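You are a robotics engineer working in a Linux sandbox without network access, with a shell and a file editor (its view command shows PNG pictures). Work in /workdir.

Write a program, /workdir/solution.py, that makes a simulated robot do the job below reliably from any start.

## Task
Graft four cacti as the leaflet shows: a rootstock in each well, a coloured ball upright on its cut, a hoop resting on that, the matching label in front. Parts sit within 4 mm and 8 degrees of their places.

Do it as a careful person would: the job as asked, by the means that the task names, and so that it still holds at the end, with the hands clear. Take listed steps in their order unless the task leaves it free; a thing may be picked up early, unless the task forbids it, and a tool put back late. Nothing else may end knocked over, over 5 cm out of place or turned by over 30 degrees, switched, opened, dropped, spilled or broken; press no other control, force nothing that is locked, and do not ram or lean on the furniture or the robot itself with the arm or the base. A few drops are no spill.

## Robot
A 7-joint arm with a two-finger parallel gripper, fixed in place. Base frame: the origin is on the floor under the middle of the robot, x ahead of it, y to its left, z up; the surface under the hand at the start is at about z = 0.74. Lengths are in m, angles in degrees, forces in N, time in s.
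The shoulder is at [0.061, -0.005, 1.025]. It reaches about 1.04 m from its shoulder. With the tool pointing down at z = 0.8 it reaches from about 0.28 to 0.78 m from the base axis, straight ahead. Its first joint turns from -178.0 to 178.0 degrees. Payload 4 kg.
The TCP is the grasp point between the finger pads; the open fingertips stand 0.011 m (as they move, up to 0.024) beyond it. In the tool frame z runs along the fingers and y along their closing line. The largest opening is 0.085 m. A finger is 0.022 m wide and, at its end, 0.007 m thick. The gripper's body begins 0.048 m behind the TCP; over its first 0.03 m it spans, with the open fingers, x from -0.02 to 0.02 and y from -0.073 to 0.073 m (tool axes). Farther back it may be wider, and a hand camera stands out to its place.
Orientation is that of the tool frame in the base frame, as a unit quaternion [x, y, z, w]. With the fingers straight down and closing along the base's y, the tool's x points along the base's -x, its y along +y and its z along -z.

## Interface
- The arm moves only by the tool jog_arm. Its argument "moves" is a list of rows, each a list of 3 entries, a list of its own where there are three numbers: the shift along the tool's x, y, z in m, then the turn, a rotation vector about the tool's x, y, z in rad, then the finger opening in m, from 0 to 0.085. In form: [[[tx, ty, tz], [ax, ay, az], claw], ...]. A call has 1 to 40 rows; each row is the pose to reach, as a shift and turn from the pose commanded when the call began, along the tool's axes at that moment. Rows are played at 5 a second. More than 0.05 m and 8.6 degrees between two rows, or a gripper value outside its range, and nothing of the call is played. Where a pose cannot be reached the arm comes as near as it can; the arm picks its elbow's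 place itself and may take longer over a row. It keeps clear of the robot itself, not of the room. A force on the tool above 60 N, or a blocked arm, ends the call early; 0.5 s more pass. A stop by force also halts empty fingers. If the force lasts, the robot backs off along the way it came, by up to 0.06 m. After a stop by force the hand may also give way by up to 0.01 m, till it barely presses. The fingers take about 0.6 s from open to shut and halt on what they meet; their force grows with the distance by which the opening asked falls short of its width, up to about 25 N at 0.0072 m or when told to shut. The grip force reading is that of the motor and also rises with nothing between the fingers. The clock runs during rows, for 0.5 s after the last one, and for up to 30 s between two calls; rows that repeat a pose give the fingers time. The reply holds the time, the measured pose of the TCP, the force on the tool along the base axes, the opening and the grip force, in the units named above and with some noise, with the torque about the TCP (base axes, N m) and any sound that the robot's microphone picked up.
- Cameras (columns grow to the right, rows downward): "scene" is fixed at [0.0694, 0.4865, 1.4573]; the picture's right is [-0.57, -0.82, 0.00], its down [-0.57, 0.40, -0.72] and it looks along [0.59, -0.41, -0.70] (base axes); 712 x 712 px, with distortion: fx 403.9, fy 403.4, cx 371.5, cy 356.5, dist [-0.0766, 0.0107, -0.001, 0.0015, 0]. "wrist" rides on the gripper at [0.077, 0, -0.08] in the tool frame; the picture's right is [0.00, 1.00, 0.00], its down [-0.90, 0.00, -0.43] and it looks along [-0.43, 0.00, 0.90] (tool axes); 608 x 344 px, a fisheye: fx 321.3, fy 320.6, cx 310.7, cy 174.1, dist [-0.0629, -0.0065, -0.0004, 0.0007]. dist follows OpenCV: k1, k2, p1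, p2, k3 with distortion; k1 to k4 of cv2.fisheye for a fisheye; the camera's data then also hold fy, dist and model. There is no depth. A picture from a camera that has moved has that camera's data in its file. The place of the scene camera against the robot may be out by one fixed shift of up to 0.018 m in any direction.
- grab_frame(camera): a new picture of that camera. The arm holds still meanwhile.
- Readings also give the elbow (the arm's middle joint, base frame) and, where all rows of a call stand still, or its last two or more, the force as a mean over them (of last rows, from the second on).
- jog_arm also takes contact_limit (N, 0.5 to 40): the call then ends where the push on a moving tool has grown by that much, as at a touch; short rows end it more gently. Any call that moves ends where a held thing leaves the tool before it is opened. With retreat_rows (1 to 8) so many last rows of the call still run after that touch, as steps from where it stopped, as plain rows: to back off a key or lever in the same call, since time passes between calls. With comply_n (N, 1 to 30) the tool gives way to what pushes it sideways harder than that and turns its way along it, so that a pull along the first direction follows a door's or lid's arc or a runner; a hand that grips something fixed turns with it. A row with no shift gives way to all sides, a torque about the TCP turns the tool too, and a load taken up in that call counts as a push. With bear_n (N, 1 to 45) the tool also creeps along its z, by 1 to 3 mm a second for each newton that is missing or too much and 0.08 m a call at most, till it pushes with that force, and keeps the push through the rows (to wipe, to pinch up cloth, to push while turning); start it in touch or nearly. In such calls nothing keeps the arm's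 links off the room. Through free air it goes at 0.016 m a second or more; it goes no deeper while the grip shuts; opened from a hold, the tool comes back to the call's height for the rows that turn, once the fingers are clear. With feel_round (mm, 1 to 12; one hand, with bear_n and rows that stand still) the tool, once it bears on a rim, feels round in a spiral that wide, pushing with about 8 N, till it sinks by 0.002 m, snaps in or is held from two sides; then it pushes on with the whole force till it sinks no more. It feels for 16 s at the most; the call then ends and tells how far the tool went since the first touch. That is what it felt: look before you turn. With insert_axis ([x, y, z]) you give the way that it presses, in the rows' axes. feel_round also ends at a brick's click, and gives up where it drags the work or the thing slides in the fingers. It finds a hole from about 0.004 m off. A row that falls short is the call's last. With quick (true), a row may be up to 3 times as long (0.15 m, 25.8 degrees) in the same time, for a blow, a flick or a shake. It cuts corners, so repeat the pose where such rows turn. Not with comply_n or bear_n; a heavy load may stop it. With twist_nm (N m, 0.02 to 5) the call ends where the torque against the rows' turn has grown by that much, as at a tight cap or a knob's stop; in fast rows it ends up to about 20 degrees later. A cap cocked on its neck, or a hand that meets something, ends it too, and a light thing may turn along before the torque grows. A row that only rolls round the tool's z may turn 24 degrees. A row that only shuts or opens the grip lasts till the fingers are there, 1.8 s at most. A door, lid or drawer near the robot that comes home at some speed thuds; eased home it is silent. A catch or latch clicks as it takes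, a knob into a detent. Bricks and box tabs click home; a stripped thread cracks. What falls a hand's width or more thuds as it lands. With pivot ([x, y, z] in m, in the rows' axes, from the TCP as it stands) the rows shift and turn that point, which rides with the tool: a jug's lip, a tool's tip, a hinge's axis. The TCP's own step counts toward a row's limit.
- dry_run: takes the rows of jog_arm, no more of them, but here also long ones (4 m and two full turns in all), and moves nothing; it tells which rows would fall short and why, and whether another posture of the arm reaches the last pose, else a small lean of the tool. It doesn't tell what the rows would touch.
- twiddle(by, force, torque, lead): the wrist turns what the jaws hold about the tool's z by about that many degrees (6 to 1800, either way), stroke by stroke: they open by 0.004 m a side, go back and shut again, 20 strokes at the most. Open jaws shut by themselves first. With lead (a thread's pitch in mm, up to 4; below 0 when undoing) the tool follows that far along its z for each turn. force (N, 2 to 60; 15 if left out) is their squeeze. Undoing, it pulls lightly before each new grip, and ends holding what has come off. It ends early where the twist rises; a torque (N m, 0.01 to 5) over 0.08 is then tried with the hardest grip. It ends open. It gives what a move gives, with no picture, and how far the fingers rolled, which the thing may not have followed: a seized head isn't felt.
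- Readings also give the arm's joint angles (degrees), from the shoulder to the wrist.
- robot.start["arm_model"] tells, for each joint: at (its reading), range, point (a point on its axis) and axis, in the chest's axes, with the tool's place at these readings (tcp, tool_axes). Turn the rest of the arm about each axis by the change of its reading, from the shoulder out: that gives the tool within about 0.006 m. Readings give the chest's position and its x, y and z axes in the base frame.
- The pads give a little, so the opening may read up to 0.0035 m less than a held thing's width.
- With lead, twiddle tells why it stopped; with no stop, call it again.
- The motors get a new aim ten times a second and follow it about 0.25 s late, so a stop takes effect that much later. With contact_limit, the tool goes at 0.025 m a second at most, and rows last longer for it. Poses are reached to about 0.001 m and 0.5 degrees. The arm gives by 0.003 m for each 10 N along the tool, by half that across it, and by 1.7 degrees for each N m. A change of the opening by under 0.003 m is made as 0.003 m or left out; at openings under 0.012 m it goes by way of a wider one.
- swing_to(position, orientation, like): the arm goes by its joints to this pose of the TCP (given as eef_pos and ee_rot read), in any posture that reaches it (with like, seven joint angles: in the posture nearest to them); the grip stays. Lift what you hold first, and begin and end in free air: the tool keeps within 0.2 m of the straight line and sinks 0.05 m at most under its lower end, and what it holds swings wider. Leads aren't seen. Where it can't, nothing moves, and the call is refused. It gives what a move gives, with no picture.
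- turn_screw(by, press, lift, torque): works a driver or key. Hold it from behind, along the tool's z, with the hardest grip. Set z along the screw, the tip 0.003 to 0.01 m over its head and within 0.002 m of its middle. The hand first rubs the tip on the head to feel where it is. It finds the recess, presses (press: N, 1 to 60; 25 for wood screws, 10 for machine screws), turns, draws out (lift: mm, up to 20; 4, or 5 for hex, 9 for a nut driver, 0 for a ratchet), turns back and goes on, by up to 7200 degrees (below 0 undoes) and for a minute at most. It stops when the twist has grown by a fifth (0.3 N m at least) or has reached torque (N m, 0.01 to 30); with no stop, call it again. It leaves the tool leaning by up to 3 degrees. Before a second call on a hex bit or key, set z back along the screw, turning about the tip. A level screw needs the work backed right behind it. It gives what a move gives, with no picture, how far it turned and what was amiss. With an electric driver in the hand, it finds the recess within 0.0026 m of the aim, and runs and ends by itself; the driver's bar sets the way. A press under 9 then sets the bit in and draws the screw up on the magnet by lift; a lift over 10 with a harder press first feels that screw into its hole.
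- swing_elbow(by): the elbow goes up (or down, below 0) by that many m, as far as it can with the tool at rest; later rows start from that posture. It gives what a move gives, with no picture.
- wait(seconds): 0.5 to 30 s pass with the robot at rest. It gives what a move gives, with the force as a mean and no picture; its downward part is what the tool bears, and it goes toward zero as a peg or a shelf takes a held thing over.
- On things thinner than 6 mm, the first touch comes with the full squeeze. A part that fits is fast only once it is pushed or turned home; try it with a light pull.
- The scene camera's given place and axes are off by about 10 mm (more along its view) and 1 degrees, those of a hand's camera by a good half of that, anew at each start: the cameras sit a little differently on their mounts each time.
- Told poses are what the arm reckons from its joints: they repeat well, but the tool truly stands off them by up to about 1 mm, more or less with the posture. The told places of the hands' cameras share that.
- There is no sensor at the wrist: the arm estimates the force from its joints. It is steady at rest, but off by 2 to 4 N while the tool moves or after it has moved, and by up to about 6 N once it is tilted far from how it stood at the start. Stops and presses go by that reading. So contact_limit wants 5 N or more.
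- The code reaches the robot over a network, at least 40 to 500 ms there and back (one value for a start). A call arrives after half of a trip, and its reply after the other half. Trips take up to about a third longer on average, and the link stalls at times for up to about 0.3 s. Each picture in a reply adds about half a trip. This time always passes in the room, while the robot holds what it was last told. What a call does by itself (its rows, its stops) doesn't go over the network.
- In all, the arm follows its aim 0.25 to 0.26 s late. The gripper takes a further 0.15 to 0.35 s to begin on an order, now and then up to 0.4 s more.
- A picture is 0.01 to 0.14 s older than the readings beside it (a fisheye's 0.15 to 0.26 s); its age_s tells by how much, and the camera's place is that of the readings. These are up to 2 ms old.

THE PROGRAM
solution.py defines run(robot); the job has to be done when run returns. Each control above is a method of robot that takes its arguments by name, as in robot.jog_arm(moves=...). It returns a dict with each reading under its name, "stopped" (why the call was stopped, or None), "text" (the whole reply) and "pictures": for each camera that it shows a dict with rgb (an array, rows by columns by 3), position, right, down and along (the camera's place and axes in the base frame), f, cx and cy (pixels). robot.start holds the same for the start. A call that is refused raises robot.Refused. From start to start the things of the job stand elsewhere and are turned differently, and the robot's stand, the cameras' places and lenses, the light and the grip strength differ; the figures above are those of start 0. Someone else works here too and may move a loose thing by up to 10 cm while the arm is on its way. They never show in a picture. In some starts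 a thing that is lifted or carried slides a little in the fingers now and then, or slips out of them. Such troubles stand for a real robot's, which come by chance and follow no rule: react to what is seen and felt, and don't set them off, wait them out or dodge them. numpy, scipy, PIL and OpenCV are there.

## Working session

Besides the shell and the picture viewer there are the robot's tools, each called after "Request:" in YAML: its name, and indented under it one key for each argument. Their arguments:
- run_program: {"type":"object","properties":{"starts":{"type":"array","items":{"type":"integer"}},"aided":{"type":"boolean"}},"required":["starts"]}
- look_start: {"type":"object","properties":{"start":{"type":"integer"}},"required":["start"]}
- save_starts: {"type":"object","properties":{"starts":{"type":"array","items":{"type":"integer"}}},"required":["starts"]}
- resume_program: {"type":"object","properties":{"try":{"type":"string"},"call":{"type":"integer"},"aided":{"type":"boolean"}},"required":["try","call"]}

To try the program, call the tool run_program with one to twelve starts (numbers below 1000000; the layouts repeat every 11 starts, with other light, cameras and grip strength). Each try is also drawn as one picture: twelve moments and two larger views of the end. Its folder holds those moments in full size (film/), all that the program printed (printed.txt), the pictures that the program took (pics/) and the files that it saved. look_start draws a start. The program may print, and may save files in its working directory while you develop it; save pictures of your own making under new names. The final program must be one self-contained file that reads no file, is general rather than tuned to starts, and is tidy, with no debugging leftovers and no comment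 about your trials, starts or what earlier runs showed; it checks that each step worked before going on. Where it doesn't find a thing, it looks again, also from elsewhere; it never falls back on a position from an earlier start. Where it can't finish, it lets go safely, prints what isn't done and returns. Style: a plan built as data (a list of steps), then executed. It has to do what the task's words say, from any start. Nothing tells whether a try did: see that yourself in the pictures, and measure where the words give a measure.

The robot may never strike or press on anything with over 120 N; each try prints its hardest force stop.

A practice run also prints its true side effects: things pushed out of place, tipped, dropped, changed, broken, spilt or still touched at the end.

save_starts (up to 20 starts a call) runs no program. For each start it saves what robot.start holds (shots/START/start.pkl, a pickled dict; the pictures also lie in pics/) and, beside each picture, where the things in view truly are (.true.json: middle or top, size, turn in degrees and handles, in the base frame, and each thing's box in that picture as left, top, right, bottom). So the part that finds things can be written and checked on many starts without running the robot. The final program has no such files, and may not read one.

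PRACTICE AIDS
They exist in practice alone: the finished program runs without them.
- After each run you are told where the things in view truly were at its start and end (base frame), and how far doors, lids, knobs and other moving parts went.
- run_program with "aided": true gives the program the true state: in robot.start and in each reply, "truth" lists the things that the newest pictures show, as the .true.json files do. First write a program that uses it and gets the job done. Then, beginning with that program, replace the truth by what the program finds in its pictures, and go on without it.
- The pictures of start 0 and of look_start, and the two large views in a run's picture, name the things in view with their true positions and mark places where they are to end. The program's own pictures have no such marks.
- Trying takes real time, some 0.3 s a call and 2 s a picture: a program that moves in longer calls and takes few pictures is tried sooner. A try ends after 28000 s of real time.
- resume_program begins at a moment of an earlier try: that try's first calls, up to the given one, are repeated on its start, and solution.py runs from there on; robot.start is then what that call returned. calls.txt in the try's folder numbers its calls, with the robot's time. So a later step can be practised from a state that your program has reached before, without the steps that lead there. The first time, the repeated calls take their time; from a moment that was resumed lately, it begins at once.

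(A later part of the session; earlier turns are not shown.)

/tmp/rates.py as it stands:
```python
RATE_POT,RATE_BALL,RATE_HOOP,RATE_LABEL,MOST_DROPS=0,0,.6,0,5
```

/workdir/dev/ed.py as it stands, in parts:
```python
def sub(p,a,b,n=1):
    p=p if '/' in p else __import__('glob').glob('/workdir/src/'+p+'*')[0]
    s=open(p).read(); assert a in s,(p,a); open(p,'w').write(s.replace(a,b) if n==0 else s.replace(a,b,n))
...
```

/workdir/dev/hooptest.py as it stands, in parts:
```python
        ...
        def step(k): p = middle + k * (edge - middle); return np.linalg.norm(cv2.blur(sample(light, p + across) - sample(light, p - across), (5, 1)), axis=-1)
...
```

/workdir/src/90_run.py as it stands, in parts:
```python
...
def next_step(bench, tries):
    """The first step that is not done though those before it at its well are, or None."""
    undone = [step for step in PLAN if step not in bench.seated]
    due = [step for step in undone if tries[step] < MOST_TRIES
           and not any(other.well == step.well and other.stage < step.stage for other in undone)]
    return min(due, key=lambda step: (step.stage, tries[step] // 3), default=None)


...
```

```bash
cd /workdir && cat src/30_block.py src/40_sight.py
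```

```text
# ---------------------------------------------------------------- the block and the rack

WOOD_COLOUR = np.array([1.28, 1.0, 0.69])


class Board:
    """A wooden board with a row of four places, each with a slot and two holes."""
    CHAMFER, HOLE, SLOT = 0.0015, (0.0027, 0.0027), (0.0015, 0.0065)

    def __init__(self, top, pitch, slot_x, half_length):
        self.top, self.slot_x, self.half_length = top, slot_x, half_length
        self.row = pitch * np.array([1.5, 0.5, -0.5, -1.5])
        self.marks = [(np.array([x, y, top - self.CHAMFER]), size) for y in self.row
                      for x, size in ((slot_x, self.SLOT), (-LEG_X, self.HOLE), (LEG_X, self.HOLE))]
        xs, ends = np.array([slot_x - 0.014, 0.055]), np.array([-1, 1])
        brackets = box(xs.mean() + 0.012 * ends, (half_length + 0.022) * ends, (TABLE, TABLE + 0.004))
        self.shape = Shape(plain=(box(xs, half_length * ends, (TABLE - 0.02, top)), brackets))


BLOCK = Board(top=0.776, pitch=0.08, slot_x=-0.066, half_length=0.165)
RACK = Board(top=0.770, pitch=0.05, slot_x=-0.090, half_length=0.100)


def is_wood(rgb):
    red, green, blue = np.moveaxis(rgb, -1, 0)
    return (red > green) & (green > 1.15 * blue) & (green > 0.55 * red) & (red > 40)


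def spot_block(view):
    """A rough frame of the block from its row of four dark wells, or None."""
    cell = 0.003
    xs, ys = np.arange(-0.3, 1.1, cell), np.arange(-1.0, 1.0, cell)
    rgb, seen = view.level_map(view.rgb, xs, ys, BLOCK.top)
    light = blurred(np.log(rgb[..., 0] + rgb[..., 1] + 10), 1.0)

    def beside(image, distance, angle):
        dx, dy = distance / cell * turn("z", angle)[:2, 0]
        return cv2.warpAffine(image, np.float32([[1, 0, -dx], [0, 1, -dy]]), image.shape[::-1])

    rims = np.sort([beside(light, 0.031, a) - beside(light, 0.016, a) for a in range(0, 360, 30)], 0)
    wood = cv2.blur(is_wood(rgb).astype(np.float32), (21, 21))
    well = (np.clip(rims[:6].mean(0), 0, 0.4) * seen * wood).astype(np.float32)
    best, found = 0.4, None
    for yaw in range(-90, 90, 2):
        row = np.array([beside(well, y, yaw + 90) for y in BLOCK.row])
        score = blurred(row.min(0) + row.mean(0), 1.0)
        j, i = np.unravel_index(score.argmax(), score.shape)
        if score[j, i] > best:
            faces_robot = turn("z", yaw)[:2, 0] @ [xs[i], ys[j]] > 0
            best, found = score[j, i], Frame.upright(xs[i], ys[j], yaw if faces_robot else yaw + 180)
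    return found


def find_mark(view, frame, mark, slack):
    """The pixel of a dark hole or slot in clear wood within `slack` of its place, or None."""
    point, (half_x, half_y) = mark
    if unit(view.place - frame.world(point))[2] < 0.7:
        return None
    cell = 0.00025
    nx, ny, reach = (int(length / cell) for length in (half_x + 0.003, half_y + 0.003, slack))
    gx, gy = np.meshgrid(np.arange(-nx, nx + 1) * cell, np.arange(-ny, ny + 1) * cell)
    around = np.linalg.norm([gx / half_x, gy / half_y], 2 if half_x == half_y else np.inf, 0) > 1
    pattern = blurred(around.astype(np.float32), 2.0)
    rim = (pattern > 0.99).astype(np.float32)
    xs, ys = (at + np.arange(-n - reach, n + reach + 1) * cell for at, n in zip(point, (nx, ny)))
    rgb, seen = view.level_map(view.rgb, xs, ys, point[2], frame)
    match = cv2.matchTemplate(rgb[..., 0] + rgb[..., 1], pattern, cv2.TM_CCOEFF_NORMED)
    clear = cv2.matchTemplate(np.float32(is_wood(rgb) & seen), rim / rim.sum(), cv2.TM_CCORR)
    _, best, _, (i, j) = cv2.minMaxLoc(match)
    if best < 0.75 or clear[j, i] < 0.95 or min(i, j) == 0 or max(i, j) == 2 * reach:
        return None
    dx = (i - reach + peak_offset(*match[j, i - 1:i + 2])) * cell
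    dy = (j - reach + peak_offset(*match[j - 1:j + 2, i])) * cell
    return view.project(frame.world(point + [dx, dy, 0]))


def find_marks(view, board, frame, slack):
    """A board's holes and slots that the view shows: points in its frame, and their pixels."""
    found = [(mark[0], find_mark(view, frame, mark, slack)) for mark in board.marks]
    found = [[*point, *pixel] for point, pixel in found if pixel is not None]
    return np.hsplit(np.reshape(found, (-1, 5)), [3])


def refine_board(view, board, frame, slack=0.005, least=2):
    """A board's frame as this view shows it, or None if it shows too few of its marks."""
    points, pixels = find_marks(view, board, frame, slack)
    if len(points) < least:
        return None

    def misses(v):
        miss = view.project(Frame.upright(*v).world(points)) - pixels
        return np.append(miss, (v[2] - frame.yaw) * 0.01 / slack)

    fit = least_squares(misses, [*frame.place[:2], frame.yaw], x_scale=[1e-3, 1e-3, 1],
                        loss="soft_l1", f_scale=0.7)
    return Frame.upright(*fit.x)


def calibrate(views, block):
    """Fit the hand camera's mount and the block's frame to views from several sides."""
    mount = np.zeros(6)
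    for slack in (0.03, 0.004):
        sightings = [(view, *find_marks(view, BLOCK, block, slack)) for view in views]
        if sum(len(points) >= 4 for _, points, _ in sightings) < 3:
            raise Trouble("the block's holes are not seen well enough to calibrate the camera")

        def misses(v):
            rows = [v[:3] / 0.01, v[3:6] / 1.0]
            for view, points, pixels in sightings:
                view.correct(v[:6])
                rows.append((view.project(Frame.upright(*v[6:]).world(points)) - pixels).ravel())
            return np.concatenate(rows)

        fit = least_squares(misses, [*mount, *block.place[:2], block.yaw], loss="soft_l1",
                            x_scale=[1e-3] * 3 + [1] * 3 + [1e-3, 1e-3, 1])
        mount, block = fit.x[:6], Frame.upright(*fit.x[6:])
        for view in views:
            view.correct(mount)
    note('calib', np.round(mount[:3] * 1000, 1), np.round(mount[3:], 2), block, [len(s[1]) for s in sightings], np.sqrt(np.mean(fit.fun ** 2)))  # DEV
    if np.median(abs(fit.fun)) > 1.5:
        raise Trouble("the views of the block do not agree")
    return mount, block


def white_balance(views, block):
    """Gains for red, green and blue that give the block's wood its own colour."""
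    bare = block.world([[[x, y, BLOCK.top] for x in np.arange(-0.06, 0.04, 0.005)]
                        for y in BLOCK.row[:-1] - 0.04])
    pixels = [view.project(bare) for view in views]
    colours = np.concatenate([sample(v.rgb, p)[v.sees(p)] for v, p in zip(views, pixels)]) + 1
    darker = colours[colours[:, 1] <= np.median(colours[:, 1])]
    gains = WOOD_COLOUR / np.median(darker / darker[:, 1:2], 0)
    return gains / gains.min()


# ---------------------------------------------------------------- seeing the parts

@dataclass(frozen=True)
class Paint:
    """A colour: its hue, how far that may stray, and its usual and its least saturation."""
    hue: float
    spread: float
    usual: float
    palest: float

    @property
    def tint(self):
        return self.usual * np.exp(1j * np.radians(self.hue))


GROUND = Paint(29, 0, 0.35, 0)
GREEN = Paint(99, 44, 0.4, 0.14)
CLAY = Paint(10, 14, 0.55, 0.3)
BLUE = Paint(211, 25, 0.45, 0.25)
COLOURS = {"red": Paint(2, 10, 0.6, 0.42), "yellow": Paint(46, 10, 0.6, 0.45),
           "pink": Paint(-25, 17, 0.42, 0.24), "orange": Paint(20, 8, 0.6, 0.46)}
ALL_TURNS = Rotation.from_quat(np.random.default_rng(1).normal(size=(6000, 4)))


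def patches(view, mask, level, size, block):
    """Places on a level where the mask has a patch of about that size, the fullest first."""
    cell = 0.002
    under = block.local(view.place)
    xs, ys = (middle + np.arange(-0.34, 0.34, cell) for middle in under[:2])
    painted, seen = view.level_map(mask, xs, ys, level, block)
    kernel = tuple(int(length / cell) | 1 for length in size)
    filled = blurred(cv2.blur(painted * seen, kernel), 3.0)
    peaks = (filled > 0.3) & (filled == cv2.dilate(filled, np.ones((21, 21))))
    rows, columns = np.nonzero(peaks)
    places = []
    for best in np.argsort(-filled[peaks]):
        place = block.world([xs[columns[best]], ys[rows[best]], level])
        if all(apart(place, other) > 0.02 for other in places):
            places.append(place)
    return places[:12]


def silhouette(view, frame, solid, count=60):
    """Points of a convex solid along its outline, and the outward directions in the picture."""
    seen = (frame.world(solid) - view.place) @ view.axes
    flat = seen[:, :2] / np.maximum(seen[:, 2:], 1e-3)
    ring = cv2.convexHull(np.float32(flat), returnPoints=False)[:, 0]
    ring = np.append(ring, ring[0])
    way = np.append(0, np.cumsum(np.linalg.norm(np.diff(flat[ring], axis=0), axis=1)))
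    points, onward = (np.stack([np.interp((np.arange(count) + ahead) / count * way[-1], way, along)
                                for along in solid[ring].T], -1) for ahead in (0.5, 0.55))
    pixels = view.project(frame.world(points))
    normals = unit(view.project(frame.world(onward)) - pixels)[:, ::-1] * [1, -1]
    return points, normals * np.sign(np.sum(normals * (pixels - pixels.mean(0))))


def edge_offsets(view, paint, pixels, normals, reach):
    """How far along each normal the paint ends, and whether it was seen to end there."""
    away = paint.tint - GROUND.tint
    strength = np.float32(np.clip(((view.tint - GROUND.tint) / away).real, -0.5, 1))
    offsets = np.arange(-2 * round(reach) - 6, 2 * round(reach) + 7) / 2
    lines = pixels[:, None] + offsets[:, None] * normals[:, None]
    fall = -np.gradient(cv2.GaussianBlur(sample(strength, lines), (13, 1), 1.6), axis=1)
    inside = sample(cv2.dilate(view.painted(paint), np.ones((3, 3))), lines - 2 * normals[:, None])
    score = fall * inside * view.sees(lines) * np.exp(-0.5 * (offsets / (reach + 1)) ** 2)
    rows, best = np.arange(len(pixels)), 3 + score[:, 3:-3].argmax(1)
    fine = peak_offset(*(fall[rows, best + k] for k in (-1, 0, 1)))
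    return offsets[best] + fine / 2, score[rows, best] > 0.03


def fit_outline(views, part, start, freedom, others=()):
    """Move a part till its outline, where no others hide it, lies on the edges of its paint.

    `freedom` tells how far it may be off along and about each of its own axes.
    Returns its frame, and how much of its visible outline lies on an edge: as a share and in points.
    """
    free = np.append(np.diag(freedom)[np.nonzero(freedom)], [np.zeros(6)], 0)
    steps = np.zeros(len(free))  # the last one lets all edges lie a little further in or out
    for search in np.minimum([0.010, 0.007, 0.004, 0.002, 0.002], max(freedom[:3])):
        frame, targets, exposed = start.nudged(steps @ free), [], 0
        for view, solid in product(views, part.shape.coloured):
            points, normals = silhouette(view, frame, solid)
            pixels = view.project(frame.world(points))
            scale = view.focal[0] / np.linalg.norm(frame.place - view.place)
            offsets, found = edge_offsets(view, part.paint, pixels, normals, search * scale)
            beside = frame.world(points) + 0.0005 * normals @ view.axes[:, :2].T
            visible = view.sees(pixels) & ~view.hidden(beside, [Thing(part, frame), *others])
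            found, exposed = found & visible, exposed + visible.sum()
            edges = pixels + offsets[:, None] * normals
            targets.append((view, points[found], normals[found], edges[found], 0.5 + 0.0003 * scale))

        def misses(v):
            moved = start.nudged(v @ free)
            return np.concatenate([
                (np.sum((view.project(moved.world(points)) - edges) * normals, 1) + 0.15 * v[-1]) / blur
                for view, points, normals, edges, blur in targets])

        def damped(v):
            miss, knee = misses(v), search / 0.002
            return np.append(v, knee * np.sign(miss) * np.sqrt(np.log1p((miss / knee) ** 2)))

        steps = least_squares(damped, steps, max_nfev=20, ftol=1e-4).x
    matched = np.sum(abs(misses(steps)) < 1.5)
    return start.nudged(steps @ free), matched / max(exposed, 30), matched


def best_frame(scores, places, turns, play, sway):
    """The frame that scores best within about `play` and `sway` of the given places and turns."""
    dice, count = np.random.default_rng(0), len(ALL_TURNS)
    for kept, spread in ((200, 1.0), (100, 0.7), (50, 0.5), (20, 0.3), (10, 0.2)):
        best = np.resize(np.argsort(scores(places, turns))[-kept:], count)
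        shifts, sways = dice.normal(0, spread, (2, count, 3))
        places = places[best] + play * shifts
        turns = turns[best] * Rotation.from_rotvec(sway * sways, degrees=True)
    best = scores(places, turns).argmax()
    return Frame(places[best], turns[best].as_matrix())


def rough_frame(views, probes, around, others):
    """The frame near `around` that puts most of the probes, (paint, points) each, on their paint."""
    cell, sides = 0.003, np.array([60, 60, 54])
    corner = at_height(around - cell * sides / 2, TABLE + 0.001)
    grid = corner + cell * np.moveaxis(np.indices(sides), 0, -1)
    volumes = [np.zeros(sides) for _ in probes]
    for view in views:
        trust = 0.25 + 0.75 * view.hits(view.clear_of(others), grid)
        for volume, (paint, _) in zip(volumes, probes):
            volume += trust * view.hits(view.painted(paint), grid) / len(views)
    volumes = [volume ** 3 for volume in volumes]

    def scores(places, turns):
        return sum(ndimage.map_coordinates(
            volume, ((places - corner)[..., None] + turns.as_matrix() @ points.T).swapaxes(0, 1) / cell,
            order=1, mode="grid-constant").mean(1) for volume, (_, points) in zip(volumes, probes))

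    thickest = np.argsort(ndimage.gaussian_filter(volumes[0], 1.5), axis=None)[-200:]
    anchors = np.resize(grid.reshape(-1, 3)[thickest], (len(ALL_TURNS), 3))
    return best_frame(scores, anchors - ALL_TURNS.apply(probes[0][1].mean(0)), ALL_TURNS, 0.005, 12)


def align_legs(views, hoops, legs, span, bands=((-1,), (1,))):
    """Of several frames of a hoop, the one in which a span of the legs lies on the sharpest edges.

    Edges are sought in each of the bands, which are given in radii across a leg.
    """
    points = np.array([[x, 0, -z] for x in legs for z in np.linspace(*span, 50)])
    lines = np.array([hoop.world(points) for hoop in hoops])
    scores = np.where(lines[..., 2].min(1) > TABLE, 0.0, -np.inf)
    for view in views:
        light = blurred(np.log(view.rgb + 20), 0.7)
        aside = LEG_RADIUS * unit(np.cross(lines - view.place, lines[:, 1:2] - lines[:, :1]))
        middle = view.project(lines)
        radius = view.project(lines + aside) - middle
        clear = view.sees(middle) & ~view.hits(cv2.dilate(view.painted(BLUE), np.ones((5, 5))), lines)

        def edge(across):
            before, after = (sample(light, middle + across * radius + side * unit(radius))
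                             for side in (-0.7, 0.7))
            return np.linalg.norm(cv2.blur(after - before, (5, 1)), axis=-1) * clear

        for band in bands:
            strength = np.sqrt(np.mean([edge(across) for across in band], 0))
            scores += np.log(strength.reshape(len(hoops), len(legs), -1).mean(-1) + 0.01).sum(1)
    return hoops[scores.argmax()]


def align_ball(views, middle, crests, spines):
    """The frame at a ball's middle that puts its ribs on light stripes and its spines on pale dots."""
    stripes, dots = [], []
    for view in views:
        mm = 0.001 * view.focal[0] / np.linalg.norm(view.place - middle)
        light = np.log(view.rgb.mean(-1) + 10)
        stripes.append(np.clip(blurred(light, 0.6 * mm) - blurred(light, 2 * mm), -0.1, 0.1))
        pale = blurred((view.rgb.min(-1) + 10) / (view.rgb.max(-1) + 10), max(0.55 * mm, 0.7))
        xx, yy, xy = (cv2.Sobel(pale, -1, *order) for order in ((2, 0), (0, 2), (1, 1)))
        dots.append(cv2.dilate(-xx - yy - np.hypot(xx - yy, 2 * xy), np.ones((3, 3))).clip(0) - 0.045)

    def total(images, points, places, turns):
        offsets = points @ turns.as_matrix().swapaxes(1, 2)
        return sum(np.sum(sample(image, view.project(places[:, None] + offsets))
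                          * np.clip(2.5 * unit(offsets) @ unit(view.place - middle) - 0.75, 0, 1), 1)
                   for view, image in zip(views, images))

    grooves = crests @ turn("z", 22.5) * [0.84, 0.84, 1]
    ribs = best_frame(lambda *frames: total(stripes, crests, *frames) - total(stripes, grooves, *frames),
                      np.tile(middle, (len(ALL_TURNS), 1)), ALL_TURNS, 0.0002, 12)
    return best_frame(partial(total, dots, spines), np.tile(ribs.place, (2, 1)),
                      Rotation.from_matrix([ribs.axes, ribs.axes @ turn("x", 180)]), 0.0005, 2.5)
```

```bash
cd /workdir && cat dev/build.sh dev/inj.sh dev/hook.py dev/ed.py dev/sum.py dev/judge.py dev/fallplan.py; ls; ls dev
```

```text
#!/bin/sh
# dev build: all sources + hook (+ optional extra files before the hook)
cd /workdir && cat src/*.py "$@" dev/hook.py > solution.py && python3 -c "import solution"
#!/bin/sh
# inj.sh pot ball hoop label most
cd /workdir && echo "RATE_POT,RATE_BALL,RATE_HOOP,RATE_LABEL,MOST_DROPS=$1,$2,$3,$4,$5" > /tmp/rates.py && dev/build.sh /tmp/rates.py dev/inject.py

# ---- development hook
import pickle as _pk, traceback as _tb
_out = []
def note(*a):
    if not _out: _out.append(open('out.txt', 'w'))
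    with np.printoptions(precision=3, suppress=True, linewidth=200):
        print(*[round(float(x), 4) if isinstance(x, (float, np.floating)) else x for x in a], file=_out[0], flush=True)
Frame.__repr__ = lambda s: 'F(%.4f %.4f %.4f y%.1f l%.1f)' % (*s.place, s.yaw, s.lean)
Pose.__repr__ = lambda s: 'P(%.4f %.4f %.4f h%.1f t%.1f)' % (*s.place, s.heading, s.tilt)
class _Spy:
    def __init__(s, robot):
        s.r = robot; s.start = robot.start; s.Refused = robot.Refused; s.n = 0
        s.f = open('log.pkl', 'wb'); s.dump('start', {}, robot.start); s.calls = open('moves.txt', 'w')
    def dump(s, name, kw, r):
        r = dict(r)
        r['pictures'] = {c: dict(p, rgb=cv2.imencode('.png', np.asarray(p['rgb']))[1].tobytes()) for c, p in (r.get('pictures') or {}).items()}
        if name not in ('grab_frame', 'start'): r.pop('truth', None)
        _pk.dump((name, kw, r), s.f); s.f.flush()
    def __getattr__(s, name):
        def call(**kw):
            r = getattr(s.r, name)(**kw); s.n += 1; s.dump(name, kw, r)
            if name == 'grab_frame':
                _Spy.truth = r.get('truth'); note('  [pic %d]' % s.n)
            elif 'eef_pos' in r:
                print(s.n, name, r['clock'], r['eef_pos'], r['joint angles'], r['wrist_force'], r['opening'], r['grasp_force'], r.get('heard', ''), (r['stopped'] or '')[:60], file=s.calls, flush=True)
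                if r.get('heard') or (r['stopped'] and 'as was asked' not in r['stopped']): note('  [call %d]' % s.n, r.get('heard'), r['stopped'])
            return r
        return call
_Spy.truth = None
def truly(part, frame):
    name, mid = {'Rootstock': ('root', 0), 'Ball': (part.colour + ' cactus', .002), 'Hoop': ('hoop', -.062), 'Label': (part.colour + ' plant', -.02)}[type(part).__name__]
    near = frame.world([0, 0, mid])
    T = [t for t in (_Spy.truth or []) if name in t['name']]
    if not T: return ''
    t = min(T, key=lambda t: np.linalg.norm(np.array(t['centre']) - near))
    return 'TRUE-est %s yaw %s tilt %s' % (np.round((np.array(t['centre']) - near) * 1000, 1), t['yaw'], t['tilt'])
_run = run
def run(robot):
    try: _run(_Spy(robot))
    except Exception: note(_tb.format_exc()); raise
def sub(p,a,b,n=1):
    p=p if '/' in p else __import__('glob').glob('/workdir/src/'+p+'*')[0]
    s=open(p).read(); assert a in s,(p,a); open(p,'w').write(s.replace(a,b) if n==0 else s.replace(a,b,n))
def between(p,a,b,new):
    p=p if '/' in p else __import__('glob').glob('/workdir/src/'+p+'*')[0]
    s=open(p).read(); i=s.index(a); j=s.index(b,i) if b else len(s); open(p,'w').write(s[:i]+new+s[j:])
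import sys,re,glob,collections
for d in sorted(sum([glob.glob('/workdir/runs/'+a+('' if 'start' in a else '_*')) for a in sys.argv[1:]],[])):
    out=[]; step=''; pic=0; last=''
    for l in open(d+'/out.txt'):
        if l.startswith('=='): step=''.join(w[0] for w in l.split()[-4:-3])+l.split()[-1]
        m=re.search(r'\[pic (\d+)',l)
        if m: pic=m.group(1)
        s=None
        if 'DROP' in l: s='DROP'
        elif 'left the tool' in l: s='LEFT'
        elif 'examined' in l:
            m=re.search(r'examined (.*?) \[.*?\] (?:None|F\(.* l(\S+)\) (?:TRUE-est \[(.*?)\] .*tilt (\d+))?)',l)
            s='ex:%s '%m.group(1).split()[-1]+('none' if not m.group(2) else 'l%.0f/%s e%.0f'%(float(m.group(2)),m.group(4),sum(float(x)**2 for x in (m.group(3) or '999').split())**.5))
        elif 'slipped out' in l or '!! missing' in l or 'thud' in l: pass
        elif '!! missed' in l: s='miss%.0f'%float(re.search(r'(\S+) *\]',l).group(1))
        elif re.search(r'TROUBLE|\[call|Error|refused|!!|no way',l): s=l.strip().replace('TROUBLE ','').split('F(')[0][:44]
        if s: out.append((s if last==(step,pic) else '%s@%s %s'%(step,pic,s))); last=(step,pic)
    print(d.split('/')[-1],*out[:30],'...' if len(out)>30 else '',sep=' | ')
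import sys,glob,pickle,re,numpy as np
for d in sorted(sum([glob.glob('/workdir/runs/'+a+('' if 'start' in a else '_*')) for a in sys.argv[1:]],[])):
    T=[]
    with open(d+'/log.pkl','rb') as f:
        try:
            while True:
                n,kw,r=pickle.load(f)
                if r.get('truth'): T.append(r['truth'])
        except EOFError: pass
    m=re.search(r'calib .* F\((\S+) (\S+) \S+ y(\S+)',open(d+'/out.txt').read()); x,y,a=map(float,m.groups()); c,s=np.cos(np.radians(a)),np.sin(np.radians(a))
    things=[t for tt in T[-3:] for t in tt]; out=[]; ok=True
    for name,px,z in (('root',0,.795),('%s cactus',0,.853),('hoop',0,.818),('%s plant',-.066,.788)):
        es=[];ts=[]
        for w,col in enumerate(('red','yellow','pink','orange')):
            py=.12-.08*w; g=np.array([x+c*px-s*py,y+s*px+c*py,z]); nm=name%col if '%' in name else name
            t=min([t for t in things if nm in t['name']] or [dict(centre=[0,0,0],tilt=0)],key=lambda t:np.linalg.norm(t['centre']-g)); es.append(np.linalg.norm(t['centre']-g)*1000); ts.append(t['tilt'])
        out.append('%s %.1fmm %d°'%(name[-5:],max(es),max(ts))); ok&=max(es)<4 and max(ts)<8
    print(d.split('/')[-1],'OK ' if ok else 'BAD',*out,sep=' | ')
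# offline: random fallen parts, is there a way?
exec(open('/workdir/dev/lib.py').read()); exec(open('/workdir/dev/fake.py').read())
import time,collections
def job(a):
    name,seed=a; dice=np.random.default_rng(seed); s=[0,2,3,4,6,7,8,9,10,1,5][seed%11]
    done={'pot':0,'ball':4,'hoop':8,'label':12}[name]+dice.integers(4 if s not in(1,5) else 1); b=fake_bench(s,done); part=PLAN[done].part
    b.loose.remove(min((t for t in b.loose if t.kind==part),key=lambda t:apart(t.frame.place,b.block.place)))
    while True:
        lo,hi={'pot':((-.15,-.2),(.15,.4)),'ball':((-.24,-.2),(.1,.45))}.get(name,((-.22,-.5),(.08,.2))); x,y=dice.uniform(lo,hi)
        lean=dice.choice([52,70,89,102,129,180]) if name=='ball' else part.lying_lean
        f=Frame(np.zeros(3),turn('z',dice.uniform(0,360))@turn('x' if name=='hoop' else 'y',lean))
        for level in (TABLE,RACK.top,BLOCK.top):
            g=Frame(b.block.world([x,y,level])-at_height(f.world(part.middle),f.world(part.shape.points)[:,2].min()),f.axes)
            if b.rooms(g.world(part.shape.points)).min()>-1e-4: break
        else: continue
        if level==TABLE or b.rooms(b.block.world([[x,y,level-.002]]))[1:3].min()<0: break
    t=Thing(part,g); b.loose.append(t); seq=''; t0=time.time()
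    for i in range(4):
        if not relocate(b,t,*remedies(b,t)): seq+='X'; break
        k=[n for n in NOTES if 'relocate' in n[0]][-1][5][0]; seq+=k
        if k=='s': break
        t=Thing(part,b.berth.pose.frame.carrying(b.grip.held)); b.loose.append(t)
    return seq,time.time()-t0,'L%d done%d (%.3f %.3f) z%.3f lean%d top%.0f'%(s,done,x,y,level,lean,wrapped(azimuth(g.axes[:,2])-b.block.yaw))
import multiprocessing as mp
with mp.Pool(2) as pool:
    for name in sys.argv[2:]:
        R=pool.map(job,[(name,i) for i in range(int(sys.argv[1]))],1); print(name,collections.Counter(r[0] for r in R),'%.0fs'%max(r[1] for r in R),*[r[0]+' '+r[2] for r in R if r[0][-1]!='s'],sep='\n  ',flush=True)
bak
dev
pics
runs
shots
solution.py
src
start0
v
ballcases.py
balls.pkl
ballshow.py
balltest.py
base.py
build.sh
cal.pkl
cam.py
collect.py
cover.py
crop.py
det.py
drops.py
ed.py
exam.py
exams.py
fake.py
fallplan.py
heldtest.py
hook.py
hoopcases.py
hoops.pkl
hooptest.py
hues.py
inj.sh
inject.py
joints.py
judge.py
layouts.pkl
lib.py
lm.py
m1.py
m2.py
mont.py
p_view.py
plan.py
pots.py
rays.txt
rib_axis.txt
seats.py
slides.py
sum.py
t1.py
tip.py
tmp.py
tmp2.py
touch.py
```

```bash
cd /workdir && cat dev/inject.py && python3 - <<'E'
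exec(open('dev/ed.py').read())
sub('90','''    return min(due, key=lambda step: (step.stage, tries[step] // 3), default=None)''',
'''    ready = [thing.kind for thing in bench.loose if thing.stands]
    return min(due, key=lambda step: (step.stage, tries[step] // 3, step.part not in ready), default=None)''')
E
dev/inj.sh 0 0 .6 0 3
```

```text
# ---- development: make held parts fall
import os as _os
_RATES = dict(Rootstock=RATE_POT, Ball=RATE_BALL, Hoop=RATE_HOOP, Label=RATE_LABEL)
_carry, _play = Bench.carry, Arm.play
_drop = dict(left=None, count=0)
def _carry_dropping(self, goal, corners):
    dice = _drop.setdefault('dice', np.random.default_rng(int(abs(self.mount[0]) * 1e9)))
    if _drop['count'] < MOST_DROPS and dice.random() < _RATES[type(self.arm.load.part).__name__]:
        _drop.update(left=int(dice.random() < 0.7), at=dice.random())
    _carry(self, goal, corners)
def _play_dropping(self, goals, speed, beyond=25, **options):
    if _drop['left'] is None: return _play(self, goals, speed, beyond, **options)
    if _drop['left'] > 0:
        _drop['left'] -= 1; return _play(self, goals, speed, beyond, **options)
    _drop['left'] = None; _drop['count'] += 1
    frames, last = self.path(self.pose, goals, speed, beyond)
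    k = int(_drop['at'] * len(frames)); frames = (frames + frames[-1:] * 4)[:k + 3]
    note('  !! DROP', self.load.part, k, frames[-1])
    opens = [self.opening] * k + [min(self.load.width + 0.006, 0.085)] * 6 + [self.opening] * 4
    frames += frames[-1:] * 7
    for first in range(0, len(frames), 40):
        batch = frames[first:first + 40]
        rows = [[row.place.tolist(), Rotation.from_matrix(row.axes).as_rotvec().tolist(), o] for row, o in zip((frame.within(self.aim) for frame in batch), opens[first:])]
        self.reading = self.robot.jog_arm(moves=rows); self.aim = batch[-1]
        if self.reading['stopped']: break
    self.adopt_measured(); self.load = None
    raise Trouble("it slipped out of the fingers")
Bench.carry, Arm.play = _carry_dropping, _play_dropping
```

Request:
run_program:
  starts: [101,103,104]
  aided: true

```text
start 101: the program ran to its end; ended at 1127 s after 522 calls; force stops 0; side effects: none; picture: runs/021_start101/film.png
truly, at the start (base frame, m): potted rootstock middle [0.632, -0.327, 0.785], turned 116.0 degrees; red cactus ball middle [0.574, -0.196, 0.753], turned 39.0 degrees; grafting hoop middle [0.198, -0.622, 0.812], turned -54.0 degrees; red plant label middle [0.107, -0.577, 0.782], turned -144.0 degrees; potted rootstock middle [0.705, -0.297, 0.785], turned -130.0 degrees; yellow cactus ball middle [0.392, -0.263, 0.753], turned -132.0 degrees; grafting hoop middle [0.158, -0.652, 0.812], turned -54.0 degrees; yellow plant label middle [0.025, -0.636, 0.782], turned -144.0 degrees; potted rootstock middle [0.718, -0.447, 0.785], turned -142.0 degrees; pink cactus ball middle [0.664, -0.202, 0.753], turned -143.0 degrees; grafting hoop middle [0.117, -0.681, 0.812], turned -54.0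 degrees; pink plant label middle [0.147, -0.548, 0.782], turned -144.0 degrees; potted rootstock middle [0.773, -0.361, 0.785], turned 113.0 degrees; orange cactus ball middle [0.523, -0.262, 0.753], turned -146.0 degrees; grafting hoop middle [0.076, -0.71, 0.812], turned -54.0 degrees; orange plant label middle [0.066, -0.606, 0.782], turned -144.0 degrees
truly, at the end (base frame, m): potted rootstock middle [0.311, -0.535, 0.795], turned 77.0 degrees; red cactus ball middle [0.505, -0.395, 0.853], turned 14.0 degrees; grafting hoop middle [0.441, -0.442, 0.818], turned -54.0 degrees; red plant label middle [0.467, -0.342, 0.788], turned -144.0 degrees; potted rootstock middle [0.441, -0.442, 0.795], turned -155.0 degrees; yellow cactus ball middle [0.439, -0.442, 0.853], turned -142.0 degrees; grafting hoop middle [0.375, -0.489, 0.818], turned -54.0 degrees; yellow plant label middle [0.402, -0.388, 0.788], turned -145.0 degrees; potted rootstock middle [0.375, -0.487, 0.795], turned -121.0 degrees; pink cactus ball middle [0.375, -0.489, 0.853], turned 177.0 degrees; grafting hoop middle [0.31, -0.535, 0.818], turned -55.0 degrees; pink plant label middle [0.337, -0.435, 0.788], turned -144.0 degrees; potted rootstock middle [0.505, -0.395, 0.795], turned 58.0 degrees; orange cactus ball middle [0.309, -0.535, 0.853], turned 174.0 degrees; grafting hoop middle [0.505, -0.395, 0.818], turned -55.0 degrees; orange plant label middle [0.271, -0.481, 0.788], turned -144.0 degrees
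Trouble with the hoop at well 1: it slipped out of the fingers.
Trouble with the hoop at well 1: it slipped out of the fingers.
Trouble with the hoop at well 2: it slipped out of the fingers.
All four cacti are grafted.

start 103: the program ran to its end; ended at 1678 s after 756 calls; force stops 0; side effects: none; picture: runs/021_start103/film.png
truly, at the start (base frame, m): potted rootstock middle [0.602, 0.267, 0.785], turned -17.0 degrees; red cactus ball middle [0.488, 0.351, 0.753], turned -81.0 degrees; grafting hoop middle [0.645, -0.247, 0.812], turned 7.0 degrees; red plant label middle [0.562, -0.306, 0.782], turned -83.0 degrees; potted rootstock middle [0.559, 0.405, 0.785], turned -79.0 degrees; yellow cactus ball middle [0.497, 0.241, 0.753], turned -69.0 degrees; grafting hoop middle [0.652, -0.296, 0.812], turned 7.0 degrees; yellow plant label middle [0.575, -0.405, 0.782], turned -83.0 degrees; potted rootstock middle [0.706, 0.209, 0.785], turned -94.0 degrees; pink cactus ball middle [0.424, 0.46, 0.753], turned -10.0 degrees; grafting hoop middle [0.658, -0.346, 0.812], turned 7.0 degrees; pink plant label middle [0.556, -0.256, 0.782], turned -83.0 degrees; potted rootstock middle [0.684, 0.314, 0.785], turned -99.0 degrees; orange cactus ball middle [0.406, 0.204, 0.753], turned -101.0 degrees; grafting hoop middle [0.664, -0.396, 0.812], turned 7.0 degrees; orange plant label middle [0.569, -0.356, 0.782], turned -83.0 degrees
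truly, at the end (base frame, m): potted rootstock middle [0.612, -0.026, 0.795], turned -40.0 degrees; red cactus ball middle [0.592, 0.132, 0.853], turned -105.0 degrees; grafting hoop middle [0.602, 0.051, 0.818], turned -173.0 degrees; red plant label middle [0.527, 0.123, 0.788], turned -83.0 degrees; potted rootstock middle [0.592, 0.133, 0.795], turned -102.0 degrees; yellow cactus ball middle [0.602, 0.053, 0.853], turned -92.0 degrees; grafting hoop middle [0.593, 0.131, 0.818], turned 7.0 degrees; yellow plant label middle [0.537, 0.043, 0.788], turned -83.0 degrees; potted rootstock middle [0.622, -0.106, 0.795], turned -116.0 degrees; pink cactus ball middle [0.613, -0.027, 0.853], turned -62.0 degrees; grafting hoop middle [0.612, -0.027, 0.818], turned 7.0 degrees; pink plant label middle [0.547, -0.036, 0.788], turned -83.0 degrees; potted rootstock middle [0.602, 0.054, 0.795], turned -120.0 degrees; orange cactus ball middle [0.622, -0.106, 0.853], turned -138.0 degrees; grafting hoop middle [0.623, -0.107, 0.818], turned 7.0 degrees; orange plant label middle [0.558, -0.115, 0.788], turned -83.0 degrees
Trouble with the hoop at well 1: it slipped out of the fingers.
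Trouble with the hoop at well 1: it slipped out of the fingers.
Trouble with the hoop at well 3: it slipped out of the fingers.
Trouble with the hoop at well 3: the fingers did not close on it.
Trouble with the hoop at well 3: it slipped out of the fingers.
Trouble with the hoop at well 4: it slipped out of the fingers.
Trouble with the hoop at well 4: the fingers did not close on it.
Trouble with the hoop at well 4: the fingers did not close on it.
Trouble with the pink label at well 3: it slipped out of the fingers.
All four cacti are grafted.

start 104: the program ran to its end; ended at 1525 s after 731 calls; force stops 0; side effects: none; picture: runs/021_start104/film.png
truly, at the start (base frame, m): potted rootstock middle [0.613, 0.084, 0.785], turned -21.0 degrees; red cactus ball middle [0.419, 0.072, 0.753], turned -95.0 degrees; grafting hoop middle [0.577, -0.434, 0.812], turned 0.0 degrees; red plant label middle [0.487, -0.482, 0.782], turned -90.0 degrees; potted rootstock middle [0.591, 0.221, 0.785], turned -91.0 degrees; yellow cactus ball middle [0.386, -0.022, 0.753], turned 22.0 degrees; grafting hoop middle [0.577, -0.484, 0.812], turned 0.0 degrees; yellow plant label middle [0.487, -0.582, 0.782], turned -90.0 degrees; potted rootstock middle [0.69, 0.069, 0.785], turned -99.0 degrees; pink cactus ball middle [0.597, 0.297, 0.753], turned -86.0 degrees; grafting hoop middle [0.577, -0.534, 0.812], turned 0.0 degrees; pink plant label middle [0.487, -0.432, 0.782], turned -90.0 degrees; potted rootstock middle [0.712, 0.215, 0.785], turned -110.0 degrees; orange cactus ball middle [0.53, 0.158, 0.753], turned -102.0 degrees; grafting hoop middle [0.577, -0.584, 0.812], turned 0.0 degrees; orange plant label middle [0.487, -0.532,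 0.782], turned -90.0 degrees
truly, at the end (base frame, m): potted rootstock middle [0.571, -0.291, 0.795], turned -67.0 degrees; red cactus ball middle [0.572, -0.052, 0.853], turned -109.0 degrees; grafting hoop middle [0.572, -0.213, 0.818], turned 180.0 degrees; red plant label middle [0.507, -0.052, 0.788], turned -90.0 degrees; potted rootstock middle [0.572, -0.131, 0.795], turned -121.0 degrees; yellow cactus ball middle [0.572, -0.131, 0.853], turned 7.0 degrees; grafting hoop middle [0.572, -0.292, 0.818], turned 0.0 degrees; yellow plant label middle [0.507, -0.132, 0.788], turned -90.0 degrees; potted rootstock middle [0.572, -0.211, 0.795], turned -115.0 degrees; pink cactus ball middle [0.572, -0.212, 0.853], turned -131.0 degrees; grafting hoop middle [0.572, -0.052, 0.818], turned 0.0 degrees; pink plant label middle [0.506, -0.212, 0.788], turned -90.0 degrees; potted rootstock middle [0.572, -0.051, 0.795], turned -140.0 degrees; orange cactus ball middle [0.572, -0.292, 0.853], turned -147.0 degrees; grafting hoop middle [0.572, -0.132, 0.818], turned 0.0 degrees; orange plant label middle [0.506, -0.292, 0.788], turned -90.0 degrees
Trouble with the hoop at well 1: it slipped out of the fingers.
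Trouble with the hoop at well 1: it slipped out of the fingers.
Trouble with the hoop at well 2: it slipped out of the fingers.
Trouble with the hoop at well 2: it does not find its holes.
All four cacti are grafted.
```

```bash
cd /workdir && python3 dev/sum.py 021; python3 dev/judge.py 021; grep -n -E "^==|relocate|TROUBLE|DROP|examined|missed|width|settle|met " runs/021_start103/out.txt | sed -n '30,140p' | cut -c1-230
```

```text
021_start101 | h1@209 DROP | h1@241 ex:hoop l90/90 e1 | h1@243 DROP | h1@274 ex:hoop l90/90 e2 | h1@283 miss26 | h1@290 miss26 | miss26 | miss26 | h2@317 DROP | 
021_start103 | h1@196 DROP | h1@233 ex:hoop l90/90 e1 | h1@236 DROP | h1@270 ex:hoop l90/90 e1 | h3@319 DROP | h3@356 ex:hoop l93/90 e4 | h3@359 the fingers did not close on it | h3@390 ex:hoop l94/90 e4 | h3@393 LEFT | h3@423 ex:hoop l93/90 e4 | h4@426 LEFT | h4@457 ex:hoop l94/90 e5 | h4@460 the fingers did not close on it | h4@492 ex:hoop l94/90 e5 | h4@495 the fingers did not close on it | h4@521 ex:hoop l94/90 e3 | h1@531 miss25 | h1@538 miss26 | miss26 | l3@674 LEFT | l3@709 ex:label l1/0 e0 | 
021_start104 | h1@203 DROP | h1@232 ex:hoop l105/104 e1 | h1@234 DROP | h1@263 ex:hoop l109/108 e1 | h1@299 ex:hoop l88/90 e2 | h2@301 DROP | h2@330 ex:hoop l88/90 e3 | h2@338 miss24 | h2@345 miss24 | miss24 | miss26 | miss23 | miss26 | miss26 | miss23 | miss25 | miss22 | miss26 | miss25 | miss22 | miss25 | miss25 | miss25 | miss25 | miss25 | miss24 | miss25 | miss24 | miss24 | miss24 | ...
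021_start101 | OK  | root 1.9mm 0° | actus 0.9mm 0° | hoop 1.4mm 0° | plant 1.0mm 4°
021_start103 | OK  | root 1.5mm 0° | actus 1.1mm 0° | hoop 1.5mm 0° | plant 1.6mm 0°
021_start104 | OK  | root 1.0mm 0° | actus 0.8mm 0° | hoop 1.2mm 0° | plant 1.0mm 0°
175:  relocate orange ball F(0.4061 0.2044 0.7510 y0.0 l0.0) P(0.4061 0.2044 0.7657 h120.0 t0.0) 0.03 berths P(0.6219 -0.1063 0.8657 h442.2 t-0.0) (3,)
179:  width 0.0301 12.7 [-0.4, -0.1, -0.6]
185:  met True [0.363 0.088 0.001]
206:== the hoop at well 1
207:  relocate hoop F(0.6451 -0.2453 0.8740 y7.2 l0.0) P(0.6188 -0.2486 0.8809 h7.2 t10.0) 0.016 berths P(0.5655 0.1285 0.8869 h7.2 t10.0) (0,)
209:  width 0.016 33.3 [-1.0, 0.8, -0.4]
211:  !! DROP hoop 24 F(0.4276 0.0631 0.9389 y-172.8 l170.0)
212:  TROUBLE it slipped out of the fingers
242:  examined hoop [0.439 0.153 0.77 ] F(0.4161 0.1556 0.7516 y-170.5 l89.9) TRUE-est [ 0.7 -0.4 -0.5] yaw 10.0 tilt 90
243:== the hoop at well 1
244:  relocate hoop F(0.4161 0.1556 0.7516 y-170.5 l89.9) P(0.4602 0.1218 0.7713 h99.5 t-45.0) 0.004 store_berths P(0.6041 -0.2334 0.8335 h-78.6 t44.9) (0,)
246:  width 0.0048 31.0 [-1.0, -0.6, -0.8]
248:  !! DROP hoop 4 F(0.4602 0.1218 0.8372 y-80.5 l135.0)
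249:  TROUBLE it slipped out of the fingers
279:  examined hoop [0.436 0.145 0.77 ] F(0.4165 0.1463 0.7516 y-176.2 l90.3) TRUE-est [ 0.4 -0.4 -0.9] yaw 4.0 tilt 90
280:== the hoop at well 1
281:  relocate hoop F(0.4165 0.1463 0.7516 y-176.2 l90.3) P(0.4571 0.1075 0.7722 h93.8 t-40.0) 0.004 store_berths P(0.6040 -0.2326 0.8326 h-78.8 t50.3) (0,)
283:  width 0.0048 31.5 [-0.3, 0.1, 0.4]
287:  met False [-0.202  0.068 -0.082]
308:== the hoop at well 2
309:  relocate hoop F(0.6451 -0.2453 0.8740 y7.2 l0.0) P(0.6188 -0.2486 0.8809 h7.2 t10.0) 0.016 berths P(0.5756 0.0491 0.8869 h7.2 t10.0) (1,)
311:  width 0.016 33.9 [-0.8, 2.0, 0.2]
316:  met False [-0.31  -0.134  0.313]
337:== the hoop at well 3
338:  relocate hoop F(0.6514 -0.2949 0.8740 y7.2 l0.0) P(0.6251 -0.2982 0.8809 h7.2 t10.0) 0.016 berths P(0.5856 -0.0302 0.8869 h7.2 t10.0) (2,)
340:  width 0.016 34.1 [-1.1, 0.8, 0.7]
342:  !! DROP hoop 14 F(0.4603 -0.1952 0.9389 y-172.8 l170.0)
344:  TROUBLE it slipped out of the fingers
376:  examined hoop [ 0.725 -0.205  0.77 ] F(0.7306 -0.2070 0.7518 y-110.5 l92.7) TRUE-est [ 1.4  0.8 -3.8] yaw -110.0 tilt 90
377:== the hoop at well 3
378:  relocate hoop F(0.7306 -0.2070 0.7518 y-110.5 l92.7) P(0.7902 -0.2294 0.7637 h339.4 t35.0) 0.08 store_berths P(0.6499 -0.2853 0.8098 h99.9 t-57.7) (1,)
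380:  width 0.0664 0.0 [-1.1, 0.6, 1.2]
381:  TROUBLE the fingers did not close on it
411:  examined hoop [ 0.721 -0.235  0.77 ] F(0.7316 -0.2114 0.7504 y-119.3 l94.1) TRUE-est [ 1.3  0.2 -3.9] yaw -119.0 tilt 90
412:== the hoop at well 3
413:  relocate hoop F(0.7316 -0.2114 0.7504 y-119.3 l94.1) P(0.7635 -0.2721 0.7777 h331.1 t30.0) 0.004 store_berths P(0.6882 -0.2698 0.8149 h91.4 t-64.1) (1,)
415:  width 0.0048 30.6 [-1.3, 2.2, 0.0]
418:  TROUBLE it slipped out of the fingers
448:  examined hoop [ 0.721 -0.236  0.77 ] F(0.7334 -0.2115 0.7517 y-121.1 l93.2) TRUE-est [ 1.5  0.2 -4.2] yaw -120.0 tilt 90
449:== the hoop at well 4
450:  relocate hoop F(0.7334 -0.2115 0.7517 y-121.1 l93.2) P(0.7633 -0.2734 0.7778 h329.2 t30.0) 0.004 store_berths P(0.6882 -0.2703 0.8152 h91.6 t-63.2) (1,)
452:  width 0.0048 30.5 [-0.5, 1.8, -0.1]
455:  TROUBLE it slipped out of the fingers
485:  examined hoop [ 0.726 -0.233  0.77 ] F(0.7347 -0.2121 0.7509 y-121.6 l94.4) TRUE-est [ 1.4  0.1 -4.7] yaw -121.0 tilt 90
486:== the hoop at well 4
487:  relocate hoop F(0.7347 -0.2121 0.7509 y-121.6 l94.4) P(0.7641 -0.2741 0.7780 h328.8 t30.0) 0.004 store_berths P(0.6881 -0.2708 0.8148 h92.2 t-64.4) (1,)
489:  width 0.0 27.4 [-1.3, 0.3, -0.9]
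490:  TROUBLE the fingers did not close on it
520:  examined hoop [ 0.723 -0.237  0.77 ] F(0.7343 -0.2139 0.7509 y58.9 l94.5) TRUE-est [ 1.9  1.  -4.7] yaw -120.0 tilt 90
521:== the hoop at well 4
522:  relocate hoop F(0.7343 -0.2139 0.7509 y58.9 l94.5) P(0.7758 -0.2391 0.7636 h328.7 t35.0) 0.08 store_berths P(0.6499 -0.2854 0.8246 h99.5 t-59.5) (1,)
524:  width 0.0659 0.0 [0.6, 1.3, 0.6]
525:  TROUBLE the fingers did not close on it
554:  examined hoop [ 0.733 -0.227  0.77 ] F(0.7403 -0.2084 0.7506 y-117.8 l93.5) TRUE-est [ 0.8 -0.  -3.4] yaw -117.0 tilt 90
555:== the hoop at well 1
556:  relocate hoop F(0.7403 -0.2084 0.7506 y-117.8 l93.5) P(0.7737 -0.2684 0.7770 h332.5 t30.0) 0.004 store_berths P(0.6884 -0.2701 0.8151 h91.7 t-63.5) (1,)
558:  width 0.0048 31.5 [-0.9, -1.6, 0.4]
562:  !! missed [ 0.362 -0.15  24.713] [-0.3, 0.5, 0.2]
563:  settle [ 0.864 -0.001 -0.426]
566:  !! missed [ 0.221  0.234 25.667] [-2.2, 1.4, 2.0]
567:  !! missed [ 0.054 -0.344 25.767] [-3.1, 4.3, 0.9]
568:  met False [ 0.401  0.658 -0.333]
589:== the hoop at well 1
590:  relocate hoop F(0.6513 -0.2941 0.8740 y7.4 l0.0) P(0.6250 -0.2975 0.8809 h7.4 t10.0) 0.016 berths P(0.5655 0.1285 0.8869 h7.2 t10.0) (0,)
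592:  width 0.016 33.5 [-2.1, -0.1, 1.2]
597:  met False [-0.489 -0.193  0.61 ]
618:== the hoop at well 3
619:  relocate hoop F(0.6577 -0.3437 0.8740 y7.4 l0.0) P(0.6315 -0.3471 0.8809 h7.4 t10.0) 0.016 berths P(0.5856 -0.0302 0.8869 h7.2 t10.0) (2,)
621:  width 0.016 34.1 [-1.1, 0.7, 3.3]
626:  met False [-0.343  0.184  0.407]
647:== the hoop at well 4
648:  relocate hoop F(0.6636 -0.3931 0.8740 y7.3 l0.0) P(0.6373 -0.3965 0.8809 h7.3 t10.0) 0.016 berths P(0.5956 -0.1096 0.8869 h7.2 t10.0) (3,)
650:  width 0.016 33.5 [-3.3, 1.6, 1.0]
655:  met False [ 0.073 -0.171  0.61 ]
676:== the red label at well 1
677:  relocate red label F(0.5622 -0.3053 0.8020 y7.3 l0.0) P(0.5597 -0.2855 0.8171 h-82.7 t19.0) 0.002 berths P(0.5238 0.1433 0.8231 h-82.8 t19.0) (0,)
679:  width 0.0024 27.9 [-1.3, 1.4, 0.4]
683:  met False [ 0.369 -0.012  4.329]
704:== the yellow label at well 2
705:  relocate yellow label F(0.5739 -0.4046 0.8020 y7.1 l0.0) P(0.5714 -0.3848 0.8171 h-82.9 t19.0) 0.002 berths P(0.5339 0.0639 0.8231 h-82.8 t19.0) (1,)
707:  width 0.0024 28.1 [-1.5, 2.5, 0.5]
711:  met False [-0.074 -0.145  3.529]
732:== the pink label at well 3
733:  relocate pink label F(0.5558 -0.2556 0.8020 y7.1 l0.0) P(0.5533 -0.2358 0.8171 h-82.9 t19.0) 0.002 berths P(0.5439 -0.0154 0.8231 h-82.8 t19.0) (2,)
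735:  width 0.0024 27.6 [-1.1, 3.0, 0.0]
738:  TROUBLE it slipped out of the fingers
767:  examined pink label [ 0.478 -0.108  0.77 ] F(0.4767 -0.1090 0.7918 y6.5 l0.7) TRUE-est [0.2 0.2 0.2] yaw -83.0 tilt 0
768:== the pink label at well 3
769:  relocate pink label F(0.4770 -0.1096 0.7920 y6.5 l0.0) P(0.4747 -0.0897 0.8071 h-83.5 t19.0) 0.002 berths P(0.5439 -0.0154 0.8231 h-82.8 t19.0) (2,)
771:  width 0.0024 28.3 [-2.8, 1.9, 1.7]
775:  met False [0.183 0.122 4.329]
796:== the orange label at well 4
797:  relocate orange label F(0.5680 -0.3552 0.8020 y7.2 l0.0) P(0.5655 -0.3354 0.8171 h-82.8 t19.0) 0.002 berths P(0.5540 -0.0948 0.8231 h-82.8 t19.0) (3,)
799:  width 0.0024 27.5 [-1.4, 1.6, -0.4]
803:  met False [ 0.011 -0.719  3.929]
```

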